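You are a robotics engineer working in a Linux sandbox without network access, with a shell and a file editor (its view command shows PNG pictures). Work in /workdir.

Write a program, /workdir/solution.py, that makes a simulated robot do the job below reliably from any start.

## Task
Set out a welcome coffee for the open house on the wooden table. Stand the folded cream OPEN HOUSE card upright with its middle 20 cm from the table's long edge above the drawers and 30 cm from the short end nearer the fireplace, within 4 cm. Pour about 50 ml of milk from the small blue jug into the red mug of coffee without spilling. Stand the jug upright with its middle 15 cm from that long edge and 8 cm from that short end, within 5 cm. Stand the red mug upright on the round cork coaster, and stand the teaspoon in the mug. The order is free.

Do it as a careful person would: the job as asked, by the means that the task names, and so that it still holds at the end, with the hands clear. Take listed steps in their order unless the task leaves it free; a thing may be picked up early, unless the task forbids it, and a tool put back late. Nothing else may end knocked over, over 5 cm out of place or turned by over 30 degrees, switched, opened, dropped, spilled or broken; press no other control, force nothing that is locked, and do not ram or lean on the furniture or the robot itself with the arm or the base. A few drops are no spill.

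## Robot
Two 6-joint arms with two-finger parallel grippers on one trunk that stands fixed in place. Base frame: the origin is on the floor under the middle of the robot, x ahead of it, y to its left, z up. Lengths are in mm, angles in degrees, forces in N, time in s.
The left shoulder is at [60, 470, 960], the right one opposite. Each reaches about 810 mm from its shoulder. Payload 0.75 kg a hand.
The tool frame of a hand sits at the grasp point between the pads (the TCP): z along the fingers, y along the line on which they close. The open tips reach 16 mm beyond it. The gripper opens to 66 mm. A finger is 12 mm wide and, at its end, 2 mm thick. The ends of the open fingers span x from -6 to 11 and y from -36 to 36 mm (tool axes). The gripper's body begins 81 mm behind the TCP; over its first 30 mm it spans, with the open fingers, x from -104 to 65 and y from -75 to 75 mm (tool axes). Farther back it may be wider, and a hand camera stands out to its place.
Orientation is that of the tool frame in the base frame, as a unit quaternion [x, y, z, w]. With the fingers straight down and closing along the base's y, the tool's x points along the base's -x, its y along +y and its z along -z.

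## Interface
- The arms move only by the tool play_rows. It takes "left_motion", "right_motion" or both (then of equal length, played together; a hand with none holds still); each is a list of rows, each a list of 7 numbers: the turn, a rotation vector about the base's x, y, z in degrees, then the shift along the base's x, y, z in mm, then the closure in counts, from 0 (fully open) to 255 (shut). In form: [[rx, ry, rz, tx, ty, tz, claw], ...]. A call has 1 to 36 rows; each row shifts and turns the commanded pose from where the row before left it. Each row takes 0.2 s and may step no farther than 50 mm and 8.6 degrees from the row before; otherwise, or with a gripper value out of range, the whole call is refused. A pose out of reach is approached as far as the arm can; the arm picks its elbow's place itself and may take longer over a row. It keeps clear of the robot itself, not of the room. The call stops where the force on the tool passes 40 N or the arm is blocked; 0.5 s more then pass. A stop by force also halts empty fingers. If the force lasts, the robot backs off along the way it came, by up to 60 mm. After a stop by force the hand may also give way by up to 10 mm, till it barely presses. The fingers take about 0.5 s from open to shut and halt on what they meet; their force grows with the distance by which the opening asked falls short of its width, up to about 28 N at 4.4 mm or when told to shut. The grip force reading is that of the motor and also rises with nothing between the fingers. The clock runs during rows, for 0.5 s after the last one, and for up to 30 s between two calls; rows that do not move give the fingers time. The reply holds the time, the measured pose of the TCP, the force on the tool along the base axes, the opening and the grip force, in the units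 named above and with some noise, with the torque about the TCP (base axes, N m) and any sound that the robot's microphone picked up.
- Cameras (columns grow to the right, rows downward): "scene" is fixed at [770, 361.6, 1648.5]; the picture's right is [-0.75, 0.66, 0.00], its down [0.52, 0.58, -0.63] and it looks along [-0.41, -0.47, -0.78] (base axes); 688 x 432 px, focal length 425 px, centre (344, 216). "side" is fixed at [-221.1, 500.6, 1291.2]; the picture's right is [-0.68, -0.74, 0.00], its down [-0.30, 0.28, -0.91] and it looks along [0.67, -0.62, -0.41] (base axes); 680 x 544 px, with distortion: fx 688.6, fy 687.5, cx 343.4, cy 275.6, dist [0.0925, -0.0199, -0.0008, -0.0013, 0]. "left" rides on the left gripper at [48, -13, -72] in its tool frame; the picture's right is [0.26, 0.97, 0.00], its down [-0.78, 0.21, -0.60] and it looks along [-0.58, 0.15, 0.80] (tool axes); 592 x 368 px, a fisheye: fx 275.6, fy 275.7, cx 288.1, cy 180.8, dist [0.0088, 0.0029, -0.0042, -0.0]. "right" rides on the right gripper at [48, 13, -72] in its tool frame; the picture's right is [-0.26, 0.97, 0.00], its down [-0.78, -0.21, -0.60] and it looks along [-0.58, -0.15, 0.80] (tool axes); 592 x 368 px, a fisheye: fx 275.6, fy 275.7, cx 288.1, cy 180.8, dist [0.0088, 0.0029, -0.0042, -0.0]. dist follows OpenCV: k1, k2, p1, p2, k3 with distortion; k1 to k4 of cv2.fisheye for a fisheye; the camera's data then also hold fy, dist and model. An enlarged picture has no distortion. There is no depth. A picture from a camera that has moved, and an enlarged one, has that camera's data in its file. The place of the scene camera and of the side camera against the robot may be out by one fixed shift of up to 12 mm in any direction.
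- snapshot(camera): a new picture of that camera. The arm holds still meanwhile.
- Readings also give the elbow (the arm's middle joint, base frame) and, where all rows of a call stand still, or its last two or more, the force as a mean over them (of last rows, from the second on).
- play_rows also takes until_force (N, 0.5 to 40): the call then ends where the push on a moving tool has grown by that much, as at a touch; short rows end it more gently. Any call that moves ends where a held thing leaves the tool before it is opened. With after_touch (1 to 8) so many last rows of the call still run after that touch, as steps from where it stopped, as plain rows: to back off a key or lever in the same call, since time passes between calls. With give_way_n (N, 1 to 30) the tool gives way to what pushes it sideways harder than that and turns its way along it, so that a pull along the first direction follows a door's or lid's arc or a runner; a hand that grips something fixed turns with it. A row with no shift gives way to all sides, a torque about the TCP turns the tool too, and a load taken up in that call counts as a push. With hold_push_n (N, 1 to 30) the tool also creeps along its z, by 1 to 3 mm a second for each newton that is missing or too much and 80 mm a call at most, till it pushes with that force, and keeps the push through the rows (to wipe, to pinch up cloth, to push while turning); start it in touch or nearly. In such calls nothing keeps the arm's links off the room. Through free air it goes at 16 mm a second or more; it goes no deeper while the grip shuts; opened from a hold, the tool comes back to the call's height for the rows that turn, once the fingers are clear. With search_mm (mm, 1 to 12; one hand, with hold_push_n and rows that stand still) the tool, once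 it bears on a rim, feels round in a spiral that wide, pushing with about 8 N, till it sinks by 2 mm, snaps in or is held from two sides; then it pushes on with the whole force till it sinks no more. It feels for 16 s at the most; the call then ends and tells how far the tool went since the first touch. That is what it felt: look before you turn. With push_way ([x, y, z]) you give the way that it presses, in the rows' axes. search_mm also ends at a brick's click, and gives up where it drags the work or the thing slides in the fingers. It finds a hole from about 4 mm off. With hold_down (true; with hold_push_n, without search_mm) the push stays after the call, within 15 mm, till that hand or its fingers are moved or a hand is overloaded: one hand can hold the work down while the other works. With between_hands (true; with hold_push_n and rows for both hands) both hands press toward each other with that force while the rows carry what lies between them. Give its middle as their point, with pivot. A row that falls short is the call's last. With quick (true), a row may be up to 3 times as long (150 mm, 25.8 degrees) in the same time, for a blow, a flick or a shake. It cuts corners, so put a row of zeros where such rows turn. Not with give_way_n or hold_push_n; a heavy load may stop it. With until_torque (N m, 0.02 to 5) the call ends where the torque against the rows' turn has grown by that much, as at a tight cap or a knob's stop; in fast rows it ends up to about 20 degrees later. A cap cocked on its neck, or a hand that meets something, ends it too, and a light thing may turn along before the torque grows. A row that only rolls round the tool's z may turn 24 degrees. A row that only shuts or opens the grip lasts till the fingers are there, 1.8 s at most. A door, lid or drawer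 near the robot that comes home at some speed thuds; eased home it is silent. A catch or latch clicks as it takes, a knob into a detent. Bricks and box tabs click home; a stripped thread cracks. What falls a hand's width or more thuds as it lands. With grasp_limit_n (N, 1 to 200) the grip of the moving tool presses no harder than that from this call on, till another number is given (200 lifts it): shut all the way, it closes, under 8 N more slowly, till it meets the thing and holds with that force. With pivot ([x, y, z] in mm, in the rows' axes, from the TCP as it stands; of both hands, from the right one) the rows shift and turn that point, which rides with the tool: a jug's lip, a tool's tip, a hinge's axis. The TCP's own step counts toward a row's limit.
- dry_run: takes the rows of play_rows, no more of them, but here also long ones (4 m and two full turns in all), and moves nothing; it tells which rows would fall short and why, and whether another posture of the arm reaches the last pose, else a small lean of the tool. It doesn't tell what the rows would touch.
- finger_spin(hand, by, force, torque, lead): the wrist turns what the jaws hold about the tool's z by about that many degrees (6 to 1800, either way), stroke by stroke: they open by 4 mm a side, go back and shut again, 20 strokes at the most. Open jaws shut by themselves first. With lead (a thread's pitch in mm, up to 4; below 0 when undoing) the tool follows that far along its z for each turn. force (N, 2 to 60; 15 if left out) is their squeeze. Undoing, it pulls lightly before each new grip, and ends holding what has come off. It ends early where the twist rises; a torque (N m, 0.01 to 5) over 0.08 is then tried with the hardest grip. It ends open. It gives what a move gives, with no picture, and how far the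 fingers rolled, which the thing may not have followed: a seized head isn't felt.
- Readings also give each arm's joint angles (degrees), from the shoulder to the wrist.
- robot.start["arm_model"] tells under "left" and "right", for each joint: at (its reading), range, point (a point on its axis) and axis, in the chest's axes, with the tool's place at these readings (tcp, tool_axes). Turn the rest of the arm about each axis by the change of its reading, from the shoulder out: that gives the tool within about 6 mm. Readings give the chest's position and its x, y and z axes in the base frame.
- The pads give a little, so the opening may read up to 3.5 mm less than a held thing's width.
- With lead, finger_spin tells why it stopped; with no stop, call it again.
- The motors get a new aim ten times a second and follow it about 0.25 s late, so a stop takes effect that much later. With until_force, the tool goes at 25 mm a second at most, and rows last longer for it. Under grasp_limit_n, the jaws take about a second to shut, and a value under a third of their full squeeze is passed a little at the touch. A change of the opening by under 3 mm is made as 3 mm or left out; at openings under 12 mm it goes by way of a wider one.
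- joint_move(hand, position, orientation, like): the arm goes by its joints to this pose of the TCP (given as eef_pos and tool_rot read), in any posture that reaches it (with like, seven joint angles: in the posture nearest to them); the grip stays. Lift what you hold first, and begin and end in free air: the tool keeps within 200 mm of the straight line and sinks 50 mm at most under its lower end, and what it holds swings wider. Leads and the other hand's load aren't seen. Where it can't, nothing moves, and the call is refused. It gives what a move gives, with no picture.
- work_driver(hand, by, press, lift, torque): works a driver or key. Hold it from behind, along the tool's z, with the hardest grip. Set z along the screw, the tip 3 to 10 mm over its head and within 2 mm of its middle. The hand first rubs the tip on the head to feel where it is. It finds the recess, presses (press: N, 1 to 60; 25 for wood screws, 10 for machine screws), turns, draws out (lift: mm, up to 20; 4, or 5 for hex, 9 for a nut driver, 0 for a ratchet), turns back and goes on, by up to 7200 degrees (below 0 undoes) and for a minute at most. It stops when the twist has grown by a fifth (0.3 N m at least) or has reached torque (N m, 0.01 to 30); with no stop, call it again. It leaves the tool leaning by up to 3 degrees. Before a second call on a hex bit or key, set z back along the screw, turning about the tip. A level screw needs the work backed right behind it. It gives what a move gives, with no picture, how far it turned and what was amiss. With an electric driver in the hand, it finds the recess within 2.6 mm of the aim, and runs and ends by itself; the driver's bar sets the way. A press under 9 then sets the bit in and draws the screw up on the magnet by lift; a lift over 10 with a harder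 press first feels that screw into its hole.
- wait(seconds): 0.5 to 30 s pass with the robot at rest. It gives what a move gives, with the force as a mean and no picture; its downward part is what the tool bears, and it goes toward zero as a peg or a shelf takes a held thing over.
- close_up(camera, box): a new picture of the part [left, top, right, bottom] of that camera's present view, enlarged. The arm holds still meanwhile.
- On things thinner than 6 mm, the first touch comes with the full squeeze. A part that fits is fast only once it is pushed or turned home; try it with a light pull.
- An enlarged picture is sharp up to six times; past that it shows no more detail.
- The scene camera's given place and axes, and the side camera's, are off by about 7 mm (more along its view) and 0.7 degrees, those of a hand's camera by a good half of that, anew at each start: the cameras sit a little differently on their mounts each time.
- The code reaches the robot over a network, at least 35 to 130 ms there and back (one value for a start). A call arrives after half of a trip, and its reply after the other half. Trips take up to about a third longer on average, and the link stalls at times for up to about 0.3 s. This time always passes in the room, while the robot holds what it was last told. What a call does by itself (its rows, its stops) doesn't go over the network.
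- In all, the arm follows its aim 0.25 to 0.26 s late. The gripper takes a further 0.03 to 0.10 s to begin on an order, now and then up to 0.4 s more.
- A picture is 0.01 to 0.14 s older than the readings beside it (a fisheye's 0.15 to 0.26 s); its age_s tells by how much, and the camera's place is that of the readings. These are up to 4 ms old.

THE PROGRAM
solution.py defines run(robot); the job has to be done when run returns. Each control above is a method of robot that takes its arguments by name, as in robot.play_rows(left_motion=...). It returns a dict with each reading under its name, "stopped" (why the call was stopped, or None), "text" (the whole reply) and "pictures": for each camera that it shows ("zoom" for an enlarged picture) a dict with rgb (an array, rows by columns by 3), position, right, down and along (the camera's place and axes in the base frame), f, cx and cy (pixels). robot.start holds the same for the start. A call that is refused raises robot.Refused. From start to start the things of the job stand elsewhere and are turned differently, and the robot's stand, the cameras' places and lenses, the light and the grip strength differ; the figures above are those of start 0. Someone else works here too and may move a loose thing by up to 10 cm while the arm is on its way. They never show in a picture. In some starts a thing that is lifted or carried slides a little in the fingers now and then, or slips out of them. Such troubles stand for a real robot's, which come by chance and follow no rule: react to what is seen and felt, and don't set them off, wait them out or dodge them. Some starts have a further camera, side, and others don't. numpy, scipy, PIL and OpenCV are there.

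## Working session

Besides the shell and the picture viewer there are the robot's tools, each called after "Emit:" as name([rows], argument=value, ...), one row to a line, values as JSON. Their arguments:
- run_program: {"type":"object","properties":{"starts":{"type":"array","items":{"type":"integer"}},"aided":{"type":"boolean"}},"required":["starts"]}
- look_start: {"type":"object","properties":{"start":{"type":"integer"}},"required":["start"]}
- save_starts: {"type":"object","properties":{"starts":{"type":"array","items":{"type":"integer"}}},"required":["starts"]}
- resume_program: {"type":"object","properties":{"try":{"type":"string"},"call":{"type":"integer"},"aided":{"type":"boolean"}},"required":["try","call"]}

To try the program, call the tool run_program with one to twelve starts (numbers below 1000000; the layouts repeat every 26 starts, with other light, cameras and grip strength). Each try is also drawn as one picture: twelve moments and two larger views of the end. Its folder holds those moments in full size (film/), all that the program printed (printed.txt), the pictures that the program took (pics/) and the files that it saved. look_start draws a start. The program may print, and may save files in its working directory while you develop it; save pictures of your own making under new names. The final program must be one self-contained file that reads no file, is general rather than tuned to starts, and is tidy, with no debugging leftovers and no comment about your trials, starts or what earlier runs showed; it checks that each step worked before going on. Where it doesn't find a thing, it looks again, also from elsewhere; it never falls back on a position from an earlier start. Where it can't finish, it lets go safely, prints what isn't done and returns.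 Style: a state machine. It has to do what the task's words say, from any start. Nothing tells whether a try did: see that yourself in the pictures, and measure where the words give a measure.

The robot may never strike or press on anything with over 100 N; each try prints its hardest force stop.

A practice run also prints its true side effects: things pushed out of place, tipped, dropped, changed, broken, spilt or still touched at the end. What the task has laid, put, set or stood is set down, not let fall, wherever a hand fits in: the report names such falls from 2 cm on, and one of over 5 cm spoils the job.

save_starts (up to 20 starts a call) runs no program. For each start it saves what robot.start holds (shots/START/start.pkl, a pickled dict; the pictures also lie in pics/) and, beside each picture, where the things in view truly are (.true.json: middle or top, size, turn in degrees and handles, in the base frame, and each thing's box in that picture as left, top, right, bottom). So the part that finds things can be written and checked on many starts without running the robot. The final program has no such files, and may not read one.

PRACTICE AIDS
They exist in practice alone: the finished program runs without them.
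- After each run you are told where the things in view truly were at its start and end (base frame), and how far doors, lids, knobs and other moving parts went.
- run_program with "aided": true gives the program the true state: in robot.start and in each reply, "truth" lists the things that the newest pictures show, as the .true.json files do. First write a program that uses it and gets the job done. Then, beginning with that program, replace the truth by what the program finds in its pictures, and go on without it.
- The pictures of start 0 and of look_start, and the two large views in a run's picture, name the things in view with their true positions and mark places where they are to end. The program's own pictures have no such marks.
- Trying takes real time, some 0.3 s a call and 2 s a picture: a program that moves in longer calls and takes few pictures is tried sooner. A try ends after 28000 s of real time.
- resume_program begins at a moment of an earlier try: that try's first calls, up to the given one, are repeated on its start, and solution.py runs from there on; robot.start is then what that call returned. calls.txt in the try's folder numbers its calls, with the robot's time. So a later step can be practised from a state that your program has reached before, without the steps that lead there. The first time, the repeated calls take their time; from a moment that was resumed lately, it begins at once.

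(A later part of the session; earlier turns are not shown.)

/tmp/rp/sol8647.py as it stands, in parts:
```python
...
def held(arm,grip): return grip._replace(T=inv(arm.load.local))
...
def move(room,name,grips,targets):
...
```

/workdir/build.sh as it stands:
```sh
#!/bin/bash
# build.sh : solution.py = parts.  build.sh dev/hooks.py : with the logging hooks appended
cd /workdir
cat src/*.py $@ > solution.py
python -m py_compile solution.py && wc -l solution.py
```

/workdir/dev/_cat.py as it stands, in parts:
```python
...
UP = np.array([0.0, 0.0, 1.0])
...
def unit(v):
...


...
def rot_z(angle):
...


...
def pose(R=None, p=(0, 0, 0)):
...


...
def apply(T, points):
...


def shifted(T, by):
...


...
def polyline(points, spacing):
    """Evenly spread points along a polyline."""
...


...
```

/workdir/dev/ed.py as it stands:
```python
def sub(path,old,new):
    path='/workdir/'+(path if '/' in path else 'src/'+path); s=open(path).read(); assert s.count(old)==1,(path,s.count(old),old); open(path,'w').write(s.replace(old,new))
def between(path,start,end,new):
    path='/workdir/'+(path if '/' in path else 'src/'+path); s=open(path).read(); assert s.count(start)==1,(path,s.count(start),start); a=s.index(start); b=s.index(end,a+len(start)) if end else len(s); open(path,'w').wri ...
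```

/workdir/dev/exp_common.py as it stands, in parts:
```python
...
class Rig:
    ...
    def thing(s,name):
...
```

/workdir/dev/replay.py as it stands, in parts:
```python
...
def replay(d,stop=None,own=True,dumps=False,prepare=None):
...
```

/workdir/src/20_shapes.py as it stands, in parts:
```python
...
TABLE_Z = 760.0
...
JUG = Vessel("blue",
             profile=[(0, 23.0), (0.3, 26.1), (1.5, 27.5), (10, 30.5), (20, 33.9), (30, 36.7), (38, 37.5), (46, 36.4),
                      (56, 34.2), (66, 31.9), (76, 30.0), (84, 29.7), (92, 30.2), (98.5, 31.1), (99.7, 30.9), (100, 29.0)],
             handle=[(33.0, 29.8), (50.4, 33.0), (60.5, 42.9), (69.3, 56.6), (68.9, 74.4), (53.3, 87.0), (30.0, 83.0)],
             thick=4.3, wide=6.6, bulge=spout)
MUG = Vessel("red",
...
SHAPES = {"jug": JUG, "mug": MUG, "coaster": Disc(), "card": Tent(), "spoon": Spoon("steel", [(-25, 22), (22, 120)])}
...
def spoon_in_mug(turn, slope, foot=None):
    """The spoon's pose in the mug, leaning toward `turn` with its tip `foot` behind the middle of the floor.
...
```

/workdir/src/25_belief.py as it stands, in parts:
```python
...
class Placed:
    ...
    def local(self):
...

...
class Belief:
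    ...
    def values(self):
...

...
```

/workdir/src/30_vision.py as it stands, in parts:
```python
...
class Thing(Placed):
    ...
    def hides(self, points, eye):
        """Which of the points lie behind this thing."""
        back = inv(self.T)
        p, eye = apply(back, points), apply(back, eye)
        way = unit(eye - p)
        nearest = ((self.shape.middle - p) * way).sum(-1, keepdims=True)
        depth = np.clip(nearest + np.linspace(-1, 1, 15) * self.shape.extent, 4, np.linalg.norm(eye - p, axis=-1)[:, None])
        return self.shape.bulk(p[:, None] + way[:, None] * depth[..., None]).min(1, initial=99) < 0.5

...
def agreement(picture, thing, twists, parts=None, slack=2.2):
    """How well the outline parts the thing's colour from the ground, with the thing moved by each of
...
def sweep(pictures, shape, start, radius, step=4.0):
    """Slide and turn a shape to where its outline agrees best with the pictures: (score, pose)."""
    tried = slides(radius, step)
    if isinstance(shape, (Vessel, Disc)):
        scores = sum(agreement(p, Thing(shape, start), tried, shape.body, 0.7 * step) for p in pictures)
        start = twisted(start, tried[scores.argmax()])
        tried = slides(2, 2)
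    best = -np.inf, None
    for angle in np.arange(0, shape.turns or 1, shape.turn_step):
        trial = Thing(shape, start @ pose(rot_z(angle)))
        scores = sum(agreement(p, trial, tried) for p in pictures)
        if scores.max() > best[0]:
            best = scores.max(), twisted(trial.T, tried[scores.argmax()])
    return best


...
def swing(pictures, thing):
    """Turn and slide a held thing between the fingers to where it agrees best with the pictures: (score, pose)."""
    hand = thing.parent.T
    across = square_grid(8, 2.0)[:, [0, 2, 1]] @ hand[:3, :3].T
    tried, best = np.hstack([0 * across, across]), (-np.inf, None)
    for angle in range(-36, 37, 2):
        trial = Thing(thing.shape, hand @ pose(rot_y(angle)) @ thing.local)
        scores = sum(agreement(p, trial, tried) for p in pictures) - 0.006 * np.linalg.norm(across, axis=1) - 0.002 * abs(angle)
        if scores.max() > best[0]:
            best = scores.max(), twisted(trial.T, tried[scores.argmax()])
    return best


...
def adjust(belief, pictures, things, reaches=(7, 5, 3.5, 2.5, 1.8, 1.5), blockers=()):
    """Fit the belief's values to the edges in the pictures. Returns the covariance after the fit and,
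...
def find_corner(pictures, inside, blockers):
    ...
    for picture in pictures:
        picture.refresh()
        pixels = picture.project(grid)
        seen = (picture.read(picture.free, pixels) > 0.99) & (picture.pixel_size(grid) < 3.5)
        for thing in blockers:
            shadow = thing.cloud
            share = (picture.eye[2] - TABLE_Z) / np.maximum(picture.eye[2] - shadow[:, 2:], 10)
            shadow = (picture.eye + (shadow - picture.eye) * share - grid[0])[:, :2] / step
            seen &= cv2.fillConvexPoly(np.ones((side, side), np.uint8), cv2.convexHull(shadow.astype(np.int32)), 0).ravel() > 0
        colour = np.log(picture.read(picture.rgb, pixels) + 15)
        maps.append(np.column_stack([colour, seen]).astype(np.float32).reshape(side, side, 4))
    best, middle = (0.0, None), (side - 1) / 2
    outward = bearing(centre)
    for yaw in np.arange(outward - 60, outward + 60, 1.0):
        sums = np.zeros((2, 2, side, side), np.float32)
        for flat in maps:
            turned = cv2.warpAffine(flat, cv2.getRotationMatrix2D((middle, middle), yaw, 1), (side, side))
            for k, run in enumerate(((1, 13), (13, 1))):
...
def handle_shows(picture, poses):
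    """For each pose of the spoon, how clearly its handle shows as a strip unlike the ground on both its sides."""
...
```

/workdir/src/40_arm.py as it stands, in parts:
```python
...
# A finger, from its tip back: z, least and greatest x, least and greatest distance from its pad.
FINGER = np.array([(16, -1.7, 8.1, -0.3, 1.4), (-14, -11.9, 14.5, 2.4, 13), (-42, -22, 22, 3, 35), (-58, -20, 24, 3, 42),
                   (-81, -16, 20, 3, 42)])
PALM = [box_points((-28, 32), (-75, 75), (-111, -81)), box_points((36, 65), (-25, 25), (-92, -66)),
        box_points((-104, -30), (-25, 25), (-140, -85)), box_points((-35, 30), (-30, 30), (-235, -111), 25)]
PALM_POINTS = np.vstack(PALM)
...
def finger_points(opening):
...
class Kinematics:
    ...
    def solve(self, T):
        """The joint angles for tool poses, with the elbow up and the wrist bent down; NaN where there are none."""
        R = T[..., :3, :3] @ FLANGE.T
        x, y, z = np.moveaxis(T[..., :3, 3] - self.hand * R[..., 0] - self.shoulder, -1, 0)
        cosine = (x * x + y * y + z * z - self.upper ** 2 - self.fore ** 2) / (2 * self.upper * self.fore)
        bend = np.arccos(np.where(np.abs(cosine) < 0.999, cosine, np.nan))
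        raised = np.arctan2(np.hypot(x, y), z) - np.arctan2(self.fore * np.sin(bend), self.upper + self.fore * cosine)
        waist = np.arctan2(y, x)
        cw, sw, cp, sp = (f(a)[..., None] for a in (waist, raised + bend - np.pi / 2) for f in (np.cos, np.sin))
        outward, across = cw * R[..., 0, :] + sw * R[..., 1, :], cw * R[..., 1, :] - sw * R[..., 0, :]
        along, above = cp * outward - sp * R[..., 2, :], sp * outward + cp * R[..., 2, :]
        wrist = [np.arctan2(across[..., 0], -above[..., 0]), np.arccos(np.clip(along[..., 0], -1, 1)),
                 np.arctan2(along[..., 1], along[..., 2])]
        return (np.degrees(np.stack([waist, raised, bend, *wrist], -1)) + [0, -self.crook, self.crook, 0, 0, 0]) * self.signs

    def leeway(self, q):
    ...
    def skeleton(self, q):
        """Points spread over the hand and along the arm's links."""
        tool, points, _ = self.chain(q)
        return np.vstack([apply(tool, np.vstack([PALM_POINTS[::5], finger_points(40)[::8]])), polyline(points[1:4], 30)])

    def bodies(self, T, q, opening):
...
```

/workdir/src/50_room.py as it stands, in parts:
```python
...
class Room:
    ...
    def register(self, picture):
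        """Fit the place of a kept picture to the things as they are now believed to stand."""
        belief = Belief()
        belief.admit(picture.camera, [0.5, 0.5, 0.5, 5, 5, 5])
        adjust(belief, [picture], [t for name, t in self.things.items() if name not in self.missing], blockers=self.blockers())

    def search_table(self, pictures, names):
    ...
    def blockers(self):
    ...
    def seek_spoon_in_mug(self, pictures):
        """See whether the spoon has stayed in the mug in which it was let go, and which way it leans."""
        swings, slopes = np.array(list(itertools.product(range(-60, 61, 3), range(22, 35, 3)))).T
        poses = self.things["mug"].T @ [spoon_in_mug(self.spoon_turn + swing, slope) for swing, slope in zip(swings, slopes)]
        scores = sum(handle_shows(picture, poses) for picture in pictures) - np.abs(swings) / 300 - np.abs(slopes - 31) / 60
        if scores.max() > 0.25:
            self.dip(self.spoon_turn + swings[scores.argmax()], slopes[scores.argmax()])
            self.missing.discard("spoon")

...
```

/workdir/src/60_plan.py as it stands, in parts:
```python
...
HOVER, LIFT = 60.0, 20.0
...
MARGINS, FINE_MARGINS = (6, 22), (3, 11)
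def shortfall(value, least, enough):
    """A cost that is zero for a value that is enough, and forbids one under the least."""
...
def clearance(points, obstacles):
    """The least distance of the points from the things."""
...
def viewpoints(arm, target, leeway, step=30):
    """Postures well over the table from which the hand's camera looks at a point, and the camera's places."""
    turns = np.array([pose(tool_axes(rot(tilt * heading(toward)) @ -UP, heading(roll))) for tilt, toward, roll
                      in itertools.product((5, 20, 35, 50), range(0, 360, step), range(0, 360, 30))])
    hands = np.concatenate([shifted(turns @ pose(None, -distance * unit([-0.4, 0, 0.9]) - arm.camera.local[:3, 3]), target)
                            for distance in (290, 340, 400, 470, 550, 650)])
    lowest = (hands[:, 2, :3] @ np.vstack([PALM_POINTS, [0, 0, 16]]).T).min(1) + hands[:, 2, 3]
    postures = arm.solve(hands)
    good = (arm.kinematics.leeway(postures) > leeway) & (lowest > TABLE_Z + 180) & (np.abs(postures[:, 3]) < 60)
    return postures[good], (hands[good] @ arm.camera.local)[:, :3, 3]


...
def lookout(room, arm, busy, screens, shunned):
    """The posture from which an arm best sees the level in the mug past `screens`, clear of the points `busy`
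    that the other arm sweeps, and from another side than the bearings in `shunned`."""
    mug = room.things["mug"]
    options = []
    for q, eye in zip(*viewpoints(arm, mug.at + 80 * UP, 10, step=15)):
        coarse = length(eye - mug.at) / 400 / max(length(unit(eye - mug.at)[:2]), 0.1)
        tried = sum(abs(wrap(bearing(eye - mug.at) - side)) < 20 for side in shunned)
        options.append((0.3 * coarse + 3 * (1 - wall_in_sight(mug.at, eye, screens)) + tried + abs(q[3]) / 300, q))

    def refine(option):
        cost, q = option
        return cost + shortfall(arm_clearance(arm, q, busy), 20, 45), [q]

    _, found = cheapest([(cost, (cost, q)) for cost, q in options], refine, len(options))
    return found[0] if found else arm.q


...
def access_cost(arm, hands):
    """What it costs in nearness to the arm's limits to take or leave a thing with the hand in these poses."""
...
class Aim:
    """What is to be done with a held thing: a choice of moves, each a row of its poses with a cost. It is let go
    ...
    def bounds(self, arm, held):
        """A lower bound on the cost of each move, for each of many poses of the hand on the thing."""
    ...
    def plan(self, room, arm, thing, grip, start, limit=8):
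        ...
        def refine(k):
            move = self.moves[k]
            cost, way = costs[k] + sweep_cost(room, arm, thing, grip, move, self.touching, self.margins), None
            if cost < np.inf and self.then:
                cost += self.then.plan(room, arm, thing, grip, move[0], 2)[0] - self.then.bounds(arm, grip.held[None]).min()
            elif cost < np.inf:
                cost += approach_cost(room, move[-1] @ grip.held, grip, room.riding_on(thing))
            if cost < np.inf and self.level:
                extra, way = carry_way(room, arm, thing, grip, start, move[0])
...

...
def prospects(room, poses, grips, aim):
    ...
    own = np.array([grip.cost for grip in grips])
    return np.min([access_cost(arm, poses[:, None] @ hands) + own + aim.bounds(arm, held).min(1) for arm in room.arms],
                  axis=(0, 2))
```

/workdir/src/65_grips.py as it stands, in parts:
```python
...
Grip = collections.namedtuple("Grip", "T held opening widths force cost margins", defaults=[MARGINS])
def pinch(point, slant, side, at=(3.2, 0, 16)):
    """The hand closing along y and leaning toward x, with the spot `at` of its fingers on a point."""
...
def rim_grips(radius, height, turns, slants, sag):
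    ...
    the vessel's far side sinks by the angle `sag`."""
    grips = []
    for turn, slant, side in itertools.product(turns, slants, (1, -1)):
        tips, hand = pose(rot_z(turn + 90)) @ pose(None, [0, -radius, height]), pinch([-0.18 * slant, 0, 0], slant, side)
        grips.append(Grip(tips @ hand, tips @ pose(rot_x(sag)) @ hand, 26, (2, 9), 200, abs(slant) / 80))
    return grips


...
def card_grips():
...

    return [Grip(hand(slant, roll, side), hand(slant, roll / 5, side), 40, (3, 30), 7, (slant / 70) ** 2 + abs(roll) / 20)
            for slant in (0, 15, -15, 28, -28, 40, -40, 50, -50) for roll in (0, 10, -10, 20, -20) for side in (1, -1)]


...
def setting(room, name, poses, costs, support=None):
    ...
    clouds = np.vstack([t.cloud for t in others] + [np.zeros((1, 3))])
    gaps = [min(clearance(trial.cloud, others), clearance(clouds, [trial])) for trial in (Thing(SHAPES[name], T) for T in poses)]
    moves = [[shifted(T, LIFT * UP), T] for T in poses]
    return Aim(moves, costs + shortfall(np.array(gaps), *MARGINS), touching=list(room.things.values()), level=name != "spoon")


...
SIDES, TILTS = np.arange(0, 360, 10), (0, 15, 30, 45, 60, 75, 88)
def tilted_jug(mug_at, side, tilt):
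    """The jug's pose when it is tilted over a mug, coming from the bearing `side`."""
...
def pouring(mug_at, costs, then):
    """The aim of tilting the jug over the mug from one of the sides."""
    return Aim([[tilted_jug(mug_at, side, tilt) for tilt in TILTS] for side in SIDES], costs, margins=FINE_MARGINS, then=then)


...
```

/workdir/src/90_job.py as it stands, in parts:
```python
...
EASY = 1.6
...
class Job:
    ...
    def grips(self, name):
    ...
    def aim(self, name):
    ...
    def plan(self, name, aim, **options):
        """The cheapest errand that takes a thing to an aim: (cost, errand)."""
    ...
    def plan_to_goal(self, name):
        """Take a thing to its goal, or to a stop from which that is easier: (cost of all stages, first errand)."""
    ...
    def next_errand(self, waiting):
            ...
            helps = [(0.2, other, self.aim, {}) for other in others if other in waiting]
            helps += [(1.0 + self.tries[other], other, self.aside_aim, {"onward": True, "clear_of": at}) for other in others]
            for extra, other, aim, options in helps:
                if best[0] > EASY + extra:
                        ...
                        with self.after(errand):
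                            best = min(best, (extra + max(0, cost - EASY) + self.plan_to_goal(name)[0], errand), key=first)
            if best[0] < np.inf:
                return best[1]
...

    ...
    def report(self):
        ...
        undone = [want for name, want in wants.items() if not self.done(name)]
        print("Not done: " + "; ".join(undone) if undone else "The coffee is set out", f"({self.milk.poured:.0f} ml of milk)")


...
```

```bash
cd /workdir; python - <<'E'
import sys; sys.path.insert(0,'dev')
from ed import sub
sub('src/20_shapes.py','''             profile=[(0, 23.0), (0.3, 26.1), (1.5, 27.5), (10, 30.5), (20, 33.9), (30, 36.7), (38, 37.5), (46, 36.4),
                      (56, 34.2), (66, 31.9), (76, 30.0), (84, 29.7), (92, 30.2), (98.5, 31.1), (99.7, 30.9), (100, 29.0)],
''','''             profile=[(0, 23.0), (0.3, 26.1), (1.5, 27.5), (10, 30.5), (20, 33.9), (30, 36.7), (38, 37.5), (46, 36.4),
                      (56, 34.2), (66, 31.9), (76, 30.0), (84, 29.7), (92, 30.2), (98.5, 31.1), (99.7, 30.9),
                      (100, 29.0)],
''')
sub('src/30_vision.py','''        depth = np.clip(nearest + np.linspace(-1, 1, 15) * self.shape.extent, 4, np.linalg.norm(eye - p, axis=-1)[:, None])
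''','''        farthest = np.linalg.norm(eye - p, axis=-1, keepdims=True)
        depth = np.clip(nearest + np.linspace(-1, 1, 15) * self.shape.extent, 4, farthest)
''')
sub('src/30_vision.py','''        scores = sum(agreement(p, trial, tried) for p in pictures) - 0.006 * np.linalg.norm(across, axis=1) - 0.002 * abs(angle)
''','''        scores = sum(agreement(p, trial, tried) for p in pictures)
        scores -= 0.006 * np.linalg.norm(across, axis=1) + 0.002 * abs(angle)
''')
sub('src/30_vision.py','''            seen &= cv2.fillConvexPoly(np.ones((side, side), np.uint8), cv2.convexHull(shadow.astype(np.int32)), 0).ravel() > 0
''','''            hull = cv2.convexHull(shadow.astype(np.int32))
            seen &= cv2.fillConvexPoly(np.ones((side, side), np.uint8), hull, 0).ravel() > 0
''')
sub('src/40_arm.py','''FINGER = np.array([(16, -1.7, 8.1, -0.3, 1.4), (-14, -11.9, 14.5, 2.4, 13), (-42, -22, 22, 3, 35), (-58, -20, 24, 3, 42),
                   (-81, -16, 20, 3, 42)])
''','''FINGER = np.array([(16, -1.7, 8.1, -0.3, 1.4), (-14, -11.9, 14.5, 2.4, 13), (-42, -22, 22, 3, 35),
                   (-58, -20, 24, 3, 42), (-81, -16, 20, 3, 42)])
''')
sub('src/40_arm.py','''        return (np.degrees(np.stack([waist, raised, bend, *wrist], -1)) + [0, -self.crook, self.crook, 0, 0, 0]) * self.signs
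''','''        angles = np.degrees(np.stack([waist, raised, bend, *wrist], -1))
        return (angles + [0, -self.crook, self.crook, 0, 0, 0]) * self.signs
''')
sub('src/40_arm.py','''        return np.vstack([apply(tool, np.vstack([PALM_POINTS[::5], finger_points(40)[::8]])), polyline(points[1:4], 30)])
''','''        hand = np.vstack([PALM_POINTS[::5], finger_points(40)[::8]])
        return np.vstack([apply(tool, hand), polyline(points[1:4], 30)])
''')
sub('src/50_room.py','''        adjust(belief, [picture], [t for name, t in self.things.items() if name not in self.missing], blockers=self.blockers())
''','''        known = [t for name, t in self.things.items() if name not in self.missing]
        adjust(belief, [picture], known, blockers=self.blockers())
''')
sub('src/50_room.py','''        poses = self.things["mug"].T @ [spoon_in_mug(self.spoon_turn + swing, slope) for swing, slope in zip(swings, slopes)]
        scores = sum(handle_shows(picture, poses) for picture in pictures) - np.abs(swings) / 300 - np.abs(slopes - 31) / 60
''','''        poses = self.things["mug"].T @ list(map(spoon_in_mug, self.spoon_turn + swings, slopes))
        scores = sum(handle_shows(p, poses) for p in pictures) - np.abs(swings) / 300 - np.abs(slopes - 31) / 60
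''')
sub('src/60_plan.py','''    hands = np.concatenate([shifted(turns @ pose(None, -distance * unit([-0.4, 0, 0.9]) - arm.camera.local[:3, 3]), target)
                            for distance in (290, 340, 400, 470, 550, 650)])
''','''    sight = unit([-0.4, 0, 0.9])
    hands = np.concatenate([shifted(turns @ pose(None, -distance * sight - arm.camera.local[:3, 3]), target)
                            for distance in (290, 340, 400, 470, 550, 650)])
''')
sub('src/60_plan.py','''                cost += self.then.plan(room, arm, thing, grip, move[0], 2)[0] - self.then.bounds(arm, grip.held[None]).min()
''','''                counted = self.then.bounds(arm, grip.held[None]).min()
                cost += self.then.plan(room, arm, thing, grip, move[0], 2)[0] - counted
''')
sub('src/60_plan.py','''    return np.min([access_cost(arm, poses[:, None] @ hands) + own + aim.bounds(arm, held).min(1) for arm in room.arms],
                  axis=(0, 2))
''','''    costs = [access_cost(arm, poses[:, None] @ hands) + own + aim.bounds(arm, held).min(1) for arm in room.arms]
    return np.min(costs, axis=(0, 2))
''')
sub('src/65_grips.py','''        tips, hand = pose(rot_z(turn + 90)) @ pose(None, [0, -radius, height]), pinch([-0.18 * slant, 0, 0], slant, side)
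''','''        tips = pose(rot_z(turn + 90)) @ pose(None, [0, -radius, height])
        hand = pinch([-0.18 * slant, 0, 0], slant, side)
''')
sub('src/65_grips.py','''    return [Grip(hand(slant, roll, side), hand(slant, roll / 5, side), 40, (3, 30), 7, (slant / 70) ** 2 + abs(roll) / 20)
            for slant in (0, 15, -15, 28, -28, 40, -40, 50, -50) for roll in (0, 10, -10, 20, -20) for side in (1, -1)]
''','''    grips = []
    for slant, roll, side in itertools.product((0, 15, -15, 28, -28, 40, -40, 50, -50), (0, 10, -10, 20, -20), (1, -1)):
        cost = (slant / 70) ** 2 + abs(roll) / 20
        grips.append(Grip(hand(slant, roll, side), hand(slant, roll / 5, side), 40, (3, 30), 7, cost))
    return grips
''')
sub('src/65_grips.py','''    gaps = [min(clearance(trial.cloud, others), clearance(clouds, [trial])) for trial in (Thing(SHAPES[name], T) for T in poses)]
    moves = [[shifted(T, LIFT * UP), T] for T in poses]
    return Aim(moves, costs + shortfall(np.array(gaps), *MARGINS), touching=list(room.things.values()), level=name != "spoon")
''','''    trials = [Thing(SHAPES[name], T) for T in poses]
    gaps = np.array([min(clearance(trial.cloud, others), clearance(clouds, [trial])) for trial in trials])
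    moves = [[shifted(T, LIFT * UP), T] for T in poses]
    return Aim(moves, costs + shortfall(gaps, *MARGINS), touching=list(room.things.values()), level=name != "spoon")
''')
sub('src/65_grips.py','''    return Aim([[tilted_jug(mug_at, side, tilt) for tilt in TILTS] for side in SIDES], costs, margins=FINE_MARGINS, then=then)
''','''    moves = [[tilted_jug(mug_at, side, tilt) for tilt in TILTS] for side in SIDES]
    return Aim(moves, costs, margins=FINE_MARGINS, then=then)
''')
sub('src/90_job.py','''            helps += [(1.0 + self.tries[other], other, self.aside_aim, {"onward": True, "clear_of": at}) for other in others]
''','''            away = {"onward": True, "clear_of": at}
            helps += [(1.0 + self.tries[other], other, self.aside_aim, away) for other in others]
''')
sub('src/90_job.py','''                            best = min(best, (extra + max(0, cost - EASY) + self.plan_to_goal(name)[0], errand), key=first)
''','''                            cost = extra + max(0, cost - EASY) + self.plan_to_goal(name)[0]
                        best = min(best, (cost, errand), key=first)
''')
sub('src/90_job.py','''        print("Not done: " + "; ".join(undone) if undone else "The coffee is set out", f"({self.milk.poured:.0f} ml of milk)")
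''','''        outcome = "Not done: " + "; ".join(undone) if undone else "The coffee is set out"
        print(f"{outcome} ({self.milk.poured:.0f} ml of milk poured)")
''')
E
./build.sh; awk 'length>120{print FILENAME": "FNR": "$0}' src/*.py; sed -n 1,8p src/25_belief.py >/dev/null; cat dev/replay.py | head -70
```

```text
2320 solution.py
src/60_plan.py: 207:         a, b = (shifted(T, UP * max(0, TABLE_Z + height - apply(T, thing.shape.cloud)[:, 2].min())) for T in (start, end))
"""replay a recorded try offline: replay(dir, stop) -> module with H.job; solution = current src (+hooks) or the run's own"""
import pickle, types, sys, glob, os, cv2, numpy as np
class Halt(Exception): pass
class Refused(Exception): pass
def unpack(r):
    r=dict(r); r['pictures']={c:{**d,'rgb':cv2.imdecode(d['rgb'],1)} for c,d in r['pictures'].items()}; return r
def load_calls(d):
    out=[]
    with open(d+'/calls.pkl','rb') as f:
        while True:
            try: out.append(pickle.load(f))
            except EOFError: return out[0] if isinstance(out[0],list) else out
class Fake:
    Refused=Refused
    def __init__(s,calls,stop): s.calls=calls; s.k=0; s.stop=stop; s.start=unpack(calls[0][2])
    def __getattr__(s,control):
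        def call(**a):
            if s.k+1>=len(s.calls) or s.stop is not None and s.k>=s.stop: raise Halt('stop at %d'%s.k)
            c,args,reply=s.calls[s.k+1]
            if c!=control or args.get('camera')!=a.get('camera'): raise Halt('diverged at %d: %s %s, recorded %s %s'%(s.k+1,control,a.get('camera'),c,args.get('camera')))
            s.k+=1
            if isinstance(reply,str): raise Refused(reply)
            return unpack(reply)
        return call
def module(d=None):
    src=open(d+'/solution.py').read() if d else ''.join(open(f).read() for f in sorted(glob.glob('/workdir/src/*.py')))+open('/workdir/dev/hooks.py').read()
    m=types.ModuleType('sol'); sys.modules['sol']=m; os.makedirs('/tmp/rp',exist_ok=True); name='/tmp/rp/sol%d.py'%os.getpid(); open(name,'w').write(src); exec(compile(src,name,'exec'),m.__dict__); return m
def replay(d,stop=None,own=True,dumps=False,prepare=None):
    m=module(d if own else None); m.H.record=False; m.H.dumps=dumps; m.H.out='/tmp/rp'
    m.fake=Fake(load_calls(d),stop)
    if prepare: prepare(m)
    try: m.run(m.fake)
    except Halt as e: print(e); m.tb=e.__traceback__
    return m
def frames(m):
    tb=m.tb; out={}
    while tb: out[tb.tb_frame.f_code.co_name]=tb.tb_frame.f_locals; tb=tb.tb_next
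    return out
```

```bash
cd /workdir; python - <<'E'
import sys; sys.path.insert(0,'dev')
from ed import sub
sub('src/60_plan.py','''    options = []
    for height in (LIFT, 35, 75, 120):
        a, b = (shifted(T, UP * max(0, TABLE_Z + height - apply(T, thing.shape.cloud)[:, 2].min())) for T in (start, end))
''','''    options = []

    def raised(T, height):
        return shifted(T, UP * max(0, TABLE_Z + height - apply(T, thing.shape.cloud)[:, 2].min()))

    for height in (LIFT, 35, 75, 120):
        a, b = raised(start, height), raised(end, height)
''')
E
./build.sh dev/hooks.py; cd dev; OMP_NUM_THREADS=1 timeout 560 python - <<'E'
from replay import *
import time
t=time.time()
m=replay('/workdir/runs/023_start213',own=False)
print(time.time()-t)
E
tail -3 /tmp/rp/log.txt; tail -3 /workdir/runs/023_start213/log.txt
```

```text
2465 solution.py
The coffee is set out (51 ml of milk poured)
101.05209493637085
[642   803] == finish  cpu 103
[642   803] == report  cpu 103
[642   803] END poured 51.1 card[199.  299.1] coaster[191.  181.7] jug[158.3  78.8] mug[191.  184.1] spoon[187.7 180.9]
[642   803] == finish  cpu 144
[642   803] == report  cpu 144
[642   803] END poured 51.1 card[199.  299.1] coaster[191.  181.7] jug[158.3  78.8] mug[191.  184.1] spoon[187.7 180.9]
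```

Emit:
run_program(starts=[266,268,269,278,280,281], aided=false)

```text
start 266: the program ran to its end; ended at 650 s after 504 calls; force stops 0; side effects: none; picture: runs/024_start266/film.png
truly, at the start (base frame, mm): open house sign middle [548.0, 5.0, 788.0], turned 120.0 degrees; milk jug middle [287.0, 227.0, 810.0], turned 59.0 degrees; mug middle [348.0, 101.0, 807.0], turned -37.0 degrees; coaster top [453.0, 198.0, 766.0], turned 45.0 degrees; teaspoon middle [431.0, 304.0, 767.0], turned 135.0 degrees; coffee mug top [334.0, 112.0, 767.0], turned -37.0 degrees; coaster middle [453.0, 198.0, 763.0], turned 45.0 degrees
truly, at the end (base frame, mm): open house sign middle [549.0, 116.0, 788.0], turned 120.0 degrees; milk jug middle [353.0, 233.0, 810.0], turned -135.0 degrees; mug middle [473.0, 196.0, 813.0], turned 0.0 degrees; coaster top [453.0, 198.0, 766.0], turned 45.0 degrees; teaspoon middle [463.0, 198.0, 830.0], turned -171.0 degrees; coffee mug top [455.0, 196.0, 773.0], turned 0.0 degrees; sign-in sheet middle [603.0, 377.0, 763.0], its own corners [[428.0, 355.0, 763.0], [581.0, 202.0, 764.0], [778.0, 399.0, 764.0], [626.0, 552.0, 764.0]], 100% lying open
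truly, parts that move: left table drawer slides from 0 (shut) to 330 (open) mm: 0 at the start, 0 to 0 on the way, 0 at the end; clipboard clip turns from -6 (shut) to 28 (open) degrees: -4.5 at the start, -4.5 to -4.5 on the way, -4.5 at the end; ink pad lid turns from 0 (shut) to 178 (open) degrees: 178 at the start, 178 to 178 on the way, 178 at the end; red zero key slides from 0 (shut) to 6 (open) mm: -0 at the start, -0 to -0 on the way, -0 at the end; count key slides from 0 (shut) to 6 (open) mm: -0 at the start, -0 to -0 on the way, -0 at the end
The coffee is set out (51 ml of milk poured)

start 268: the program ran to its end; ended at 707 s after 572 calls; force stops 0; side effects: none; picture: runs/024_start268/film.png
truly, at the start (base frame, mm): open house sign middle [474.0, -49.0, 788.0], turned -42.0 degrees; milk jug middle [274.0, 204.0, 810.0], turned 39.0 degrees; mug middle [394.0, 53.0, 807.0], turned 108.0 degrees; coaster top [453.0, 198.0, 766.0], turned 45.0 degrees; teaspoon middle [431.0, 304.0, 767.0], turned 135.0 degrees; coffee mug top [400.0, 36.0, 767.0], turned 108.0 degrees; coaster middle [453.0, 198.0, 763.0], turned 45.0 degrees
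truly, at the end (base frame, mm): open house sign middle [545.0, 117.0, 788.0], turned -59.0 degrees; milk jug middle [347.0, 230.0, 810.0], turned -120.0 degrees; mug middle [459.0, 215.0, 813.0], turned 76.0 degrees; coaster top [453.0, 198.0, 766.0], turned 45.0 degrees; teaspoon middle [462.0, 194.0, 830.0], turned 166.0 degrees; coffee mug top [454.0, 197.0, 773.0], turned 76.0 degrees; sign-in sheet middle [603.0, 377.0, 763.0], its own corners [[428.0, 355.0, 763.0], [581.0, 202.0, 764.0], [779.0, 399.0, 764.0], [626.0, 552.0, 764.0]], 100% lying open
truly, parts that move: left table drawer slides from 0 (shut) to 330 (open) mm: 0 at the start, 0 to 0 on the way, 0 at the end; clipboard clip turns from -6 (shut) to 28 (open) degrees: -4.5 at the start, -4.5 to -4.5 on the way, -4.5 at the end; ink pad lid turns from 0 (shut) to 178 (open) degrees: 178 at the start, 178 to 178 on the way, 178 at the end; red zero key slides from 0 (shut) to 6 (open) mm: -0 at the start, -0 to -0 on the way, -0 at the end; count key slides from 0 (shut) to 6 (open) mm: -0 at the start, -0 to -0 on the way, -0 at the end; tens wheel turns from -10 (shut) to 334 (open) degrees: -0 at the start, -0 to -0 on the way, -0 at the end
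The coffee is set out (52 ml of milk poured)

start 269: the program ran to its end; ended at 578 s after 461 calls; force stops 0; side effects: none; picture: runs/024_start269/film.png
truly, at the start (base frame, mm): open house sign middle [494.0, -35.0, 788.0], turned -76.0 degrees; milk jug middle [287.0, 182.0, 810.0], turned 41.0 degrees; mug middle [366.0, 86.0, 807.0], turned -164.0 degrees; coaster top [453.0, 198.0, 766.0], turned 45.0 degrees; teaspoon middle [431.0, 304.0, 767.0], turned 135.0 degrees; coaster middle [453.0, 198.0, 763.0], turned 45.0 degrees
truly, at the end (base frame, mm): open house sign middle [550.0, 116.0, 788.0], turned -74.0 degrees; milk jug middle [287.0, 182.0, 810.0], turned 41.0 degrees; mug middle [413.0, 138.0, 810.0], turned 163.0 degrees; coaster top [457.0, 203.0, 766.0], turned 50.0 degrees; teaspoon middle [424.0, 122.0, 827.0], turned 26.0 degrees; coffee mug top [433.0, 137.0, 770.0], turned 163.0 degrees
truly, parts that move: clipboard clip turns from -6 (shut) to 28 (open) degrees: -4.5 at the start, -5.2 to -4.2 on the way, -5.2 at the end; left table drawer slides from 0 (shut) to 330 (open) mm: 0 at the start, 0 to 0 on the way, 0 at the end; ink pad lid turns from 0 (shut) to 178 (open) degrees: 178 at the start, 178 to 178 on the way, 178 at the end; red zero key slides from 0 (shut) to 6 (open) mm: -0 at the start, -0 to -0 on the way, -0 at the end; tens wheel turns from -10 (shut) to 334 (open) degrees: -0 at the start, -0 to -0 on the way, -0 at the end; count key slides from 0 (shut) to 6 (open) mm: -0 at the start, -0 to -0 on the way, -0 at the end; ones wheel turns from -10 (shut) to 334 (open) degrees: -0 at the start, -0 to -0 on the way, -0 at the end; left number wheel turns from 0 (shut) to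 360 (open) degrees: 0 at the start, 0 to 0 on the way, 0 at the end
things are not where they were
carry: the left arm was stopped: stopped in row 5 (left hand): the held thing left the tool; the commanded pose is now the measured one
grasp: the fingers missed the spoon
carry: the left arm was stopped: stopped in row 29 (left hand): the held thing left the tool; the commanded pose is now the measured one
the mug is not to be found
Not done: the mug does not stand on the coaster; the spoon does not stand in the mug; the jug has not poured and gone to its place (0 ml of milk poured)

start 278: the program ran to its end; ended at 589 s after 480 calls; force stops 0; side effects: none; picture: runs/024_start278/film.png
truly, at the start (base frame, mm): open house sign middle [564.0, -1.0, 788.0], turned 0.0 degrees; milk jug middle [268.0, 192.0, 810.0], turned 109.0 degrees; mug middle [369.0, 69.0, 807.0], turned -28.0 degrees; coaster top [453.0, 198.0, 766.0], turned 45.0 degrees; teaspoon middle [431.0, 304.0, 767.0], turned 135.0 degrees; coffee mug top [353.0, 77.0, 767.0], turned -28.0 degrees; coaster middle [453.0, 198.0, 763.0], turned 45.0 degrees
truly, at the end (base frame, mm): open house sign middle [545.0, 117.0, 788.0], turned -1.0 degrees; milk jug middle [351.0, 229.0, 810.0], turned -119.0 degrees; mug middle [470.0, 193.0, 813.0], turned -15.0 degrees; coaster top [453.0, 197.0, 766.0], turned 45.0 degrees; teaspoon middle [466.0, 196.0, 832.0], turned 175.0 degrees; coffee mug top [453.0, 198.0, 773.0], turned -15.0 degrees
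truly, parts that move: clipboard clip turns from -6 (shut) to 28 (open) degrees: -4.5 at the start, -4.5 to -4.5 on the way, -4.5 at the end; left table drawer slides from 0 (shut) to 330 (open) mm: 0 at the start, 0 to 0 on the way, 0 at the end; ink pad lid turns from 0 (shut) to 178 (open) degrees: 178 at the start, 178 to 178 on the way, 178 at the end; red zero key slides from 0 (shut) to 6 (open) mm: -0 at the start, -0 to -0 on the way, -0 at the end; tens wheel turns from -10 (shut) to 334 (open) degrees: -0 at the start, -0 to -0 on the way, -0 at the end; count key slides from 0 (shut) to 6 (open) mm: -0 at the start, -0 to -0 on the way, -0 at the end; ones wheel turns from -10 (shut) to 334 (open) degrees: -0 at the start, -0 to -0 on the way, -0 at the end; left number wheel turns from 0 (shut) to 360 (open) degrees: 0 at the start, 0 to 0 on the way, 0 at the end
The coffee is set out (48 ml of milk poured)

start 280: the program ran to its end; ended at 640 s after 512 calls; force stops 0; side effects: none; picture: runs/024_start280/film.png
truly, at the start (base frame, mm): open house sign middle [500.0, 13.0, 788.0], turned 158.0 degrees; milk jug middle [266.0, 188.0, 810.0], turned -130.0 degrees; mug middle [358.0, 107.0, 807.0], turned -23.0 degrees; coaster top [453.0, 198.0, 766.0], turned 45.0 degrees; teaspoon middle [431.0, 304.0, 767.0], turned 135.0 degrees; coffee mug top [342.0, 114.0, 767.0], turned -23.0 degrees; coaster middle [453.0, 198.0, 763.0], turned 45.0 degrees
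truly, at the end (base frame, mm): open house sign middle [549.0, 118.0, 788.0], turned 165.0 degrees; milk jug middle [353.0, 233.0, 810.0], turned -120.0 degrees; mug middle [472.0, 198.0, 813.0], turned 0.0 degrees; coaster top [453.0, 198.0, 766.0], turned 45.0 degrees; teaspoon middle [465.0, 196.0, 831.0], turned -178.0 degrees; coffee mug top [454.0, 198.0, 773.0], turned 0.0 degrees
truly, parts that move: left table drawer slides from 0 (shut) to 330 (open) mm: 0 at the start, 0 to 0 on the way, 0 at the end; clipboard clip turns from -6 (shut) to 28 (open) degrees: -4.5 at the start, -4.5 to -4.5 on the way, -4.5 at the end; ink pad lid turns from 0 (shut) to 178 (open) degrees: 178 at the start, 178 to 178 on the way, 178 at the end; red zero key slides from 0 (shut) to 6 (open) mm: -0 at the start, -0 to -0 on the way, -0 at the end; count key slides from 0 (shut) to 6 (open) mm: -0 at the start, -0 to -0 on the way, -0 at the end; left number wheel turns from 0 (shut) to 360 (open) degrees: 0 at the start, 0 to 0 on the way, 0 at the end
The coffee is set out (53 ml of milk poured)

start 281: the program ran to its end; ended at 607 s after 485 calls; force stops 0; side effects: none; picture: runs/024_start281/film.png
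truly, at the start (base frame, mm): open house sign middle [663.0, 126.0, 788.0], turned -61.0 degrees; milk jug middle [333.0, 244.0, 810.0], turned 41.0 degrees; mug middle [471.0, 60.0, 807.0], turned -5.0 degrees; coaster top [488.0, 233.0, 766.0], turned 45.0 degrees; teaspoon middle [467.0, 339.0, 767.0], turned 135.0 degrees; coffee mug top [453.0, 62.0, 767.0], turned -5.0 degrees; coaster middle [488.0, 233.0, 763.0], turned 45.0 degrees; sign-in sheet middle [639.0, 413.0, 763.0], its own corners [[464.0, 391.0, 763.0], [616.0, 238.0, 764.0], [814.0, 435.0, 764.0], [661.0, 588.0, 764.0]], 100% lying open; clipboard middle [650.0, 424.0, 769.0], turned 45.0 degrees
truly, at the end (base frame, mm): open house sign middle [579.0, 155.0, 788.0], turned -59.0 degrees; milk jug middle [382.0, 272.0, 810.0], turned -135.0 degrees; mug middle [502.0, 245.0, 813.0], turned 45.0 degrees; coaster top [489.0, 233.0, 766.0], turned 45.0 degrees; teaspoon middle [498.0, 241.0, 832.0], turned -133.0 degrees; coffee mug top [489.0, 232.0, 773.0], turned 45.0 degrees
truly, parts that move: left table drawer slides from 0 (shut) to 330 (open) mm: 0 at the start, 0 to 0 on the way, 0 at the end; clipboard clip turns from -6 (shut) to 28 (open) degrees: -4.5 at the start, -4.5 to -4.5 on the way, -4.5 at the end; ink pad lid turns from 0 (shut) to 178 (open) degrees: 178 at the start, 178 to 178 on the way, 178 at the end; red zero key slides from 0 (shut) to 6 (open) mm: -0 at the start, -0 to -0 on the way, -0 at the end; tens wheel turns from -10 (shut) to 334 (open) degrees: -0 at the start, -0 to -0 on the way, -0 at the end; count key slides from 0 (shut) to 6 (open) mm: -0 at the start, -0 to -0 on the way, -0 at the end; ones wheel turns from -10 (shut) to 334 (open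) degrees: -0 at the start, -0 to -0 on the way, -0 at the end
The coffee is set out (56 ml of milk poured)
```

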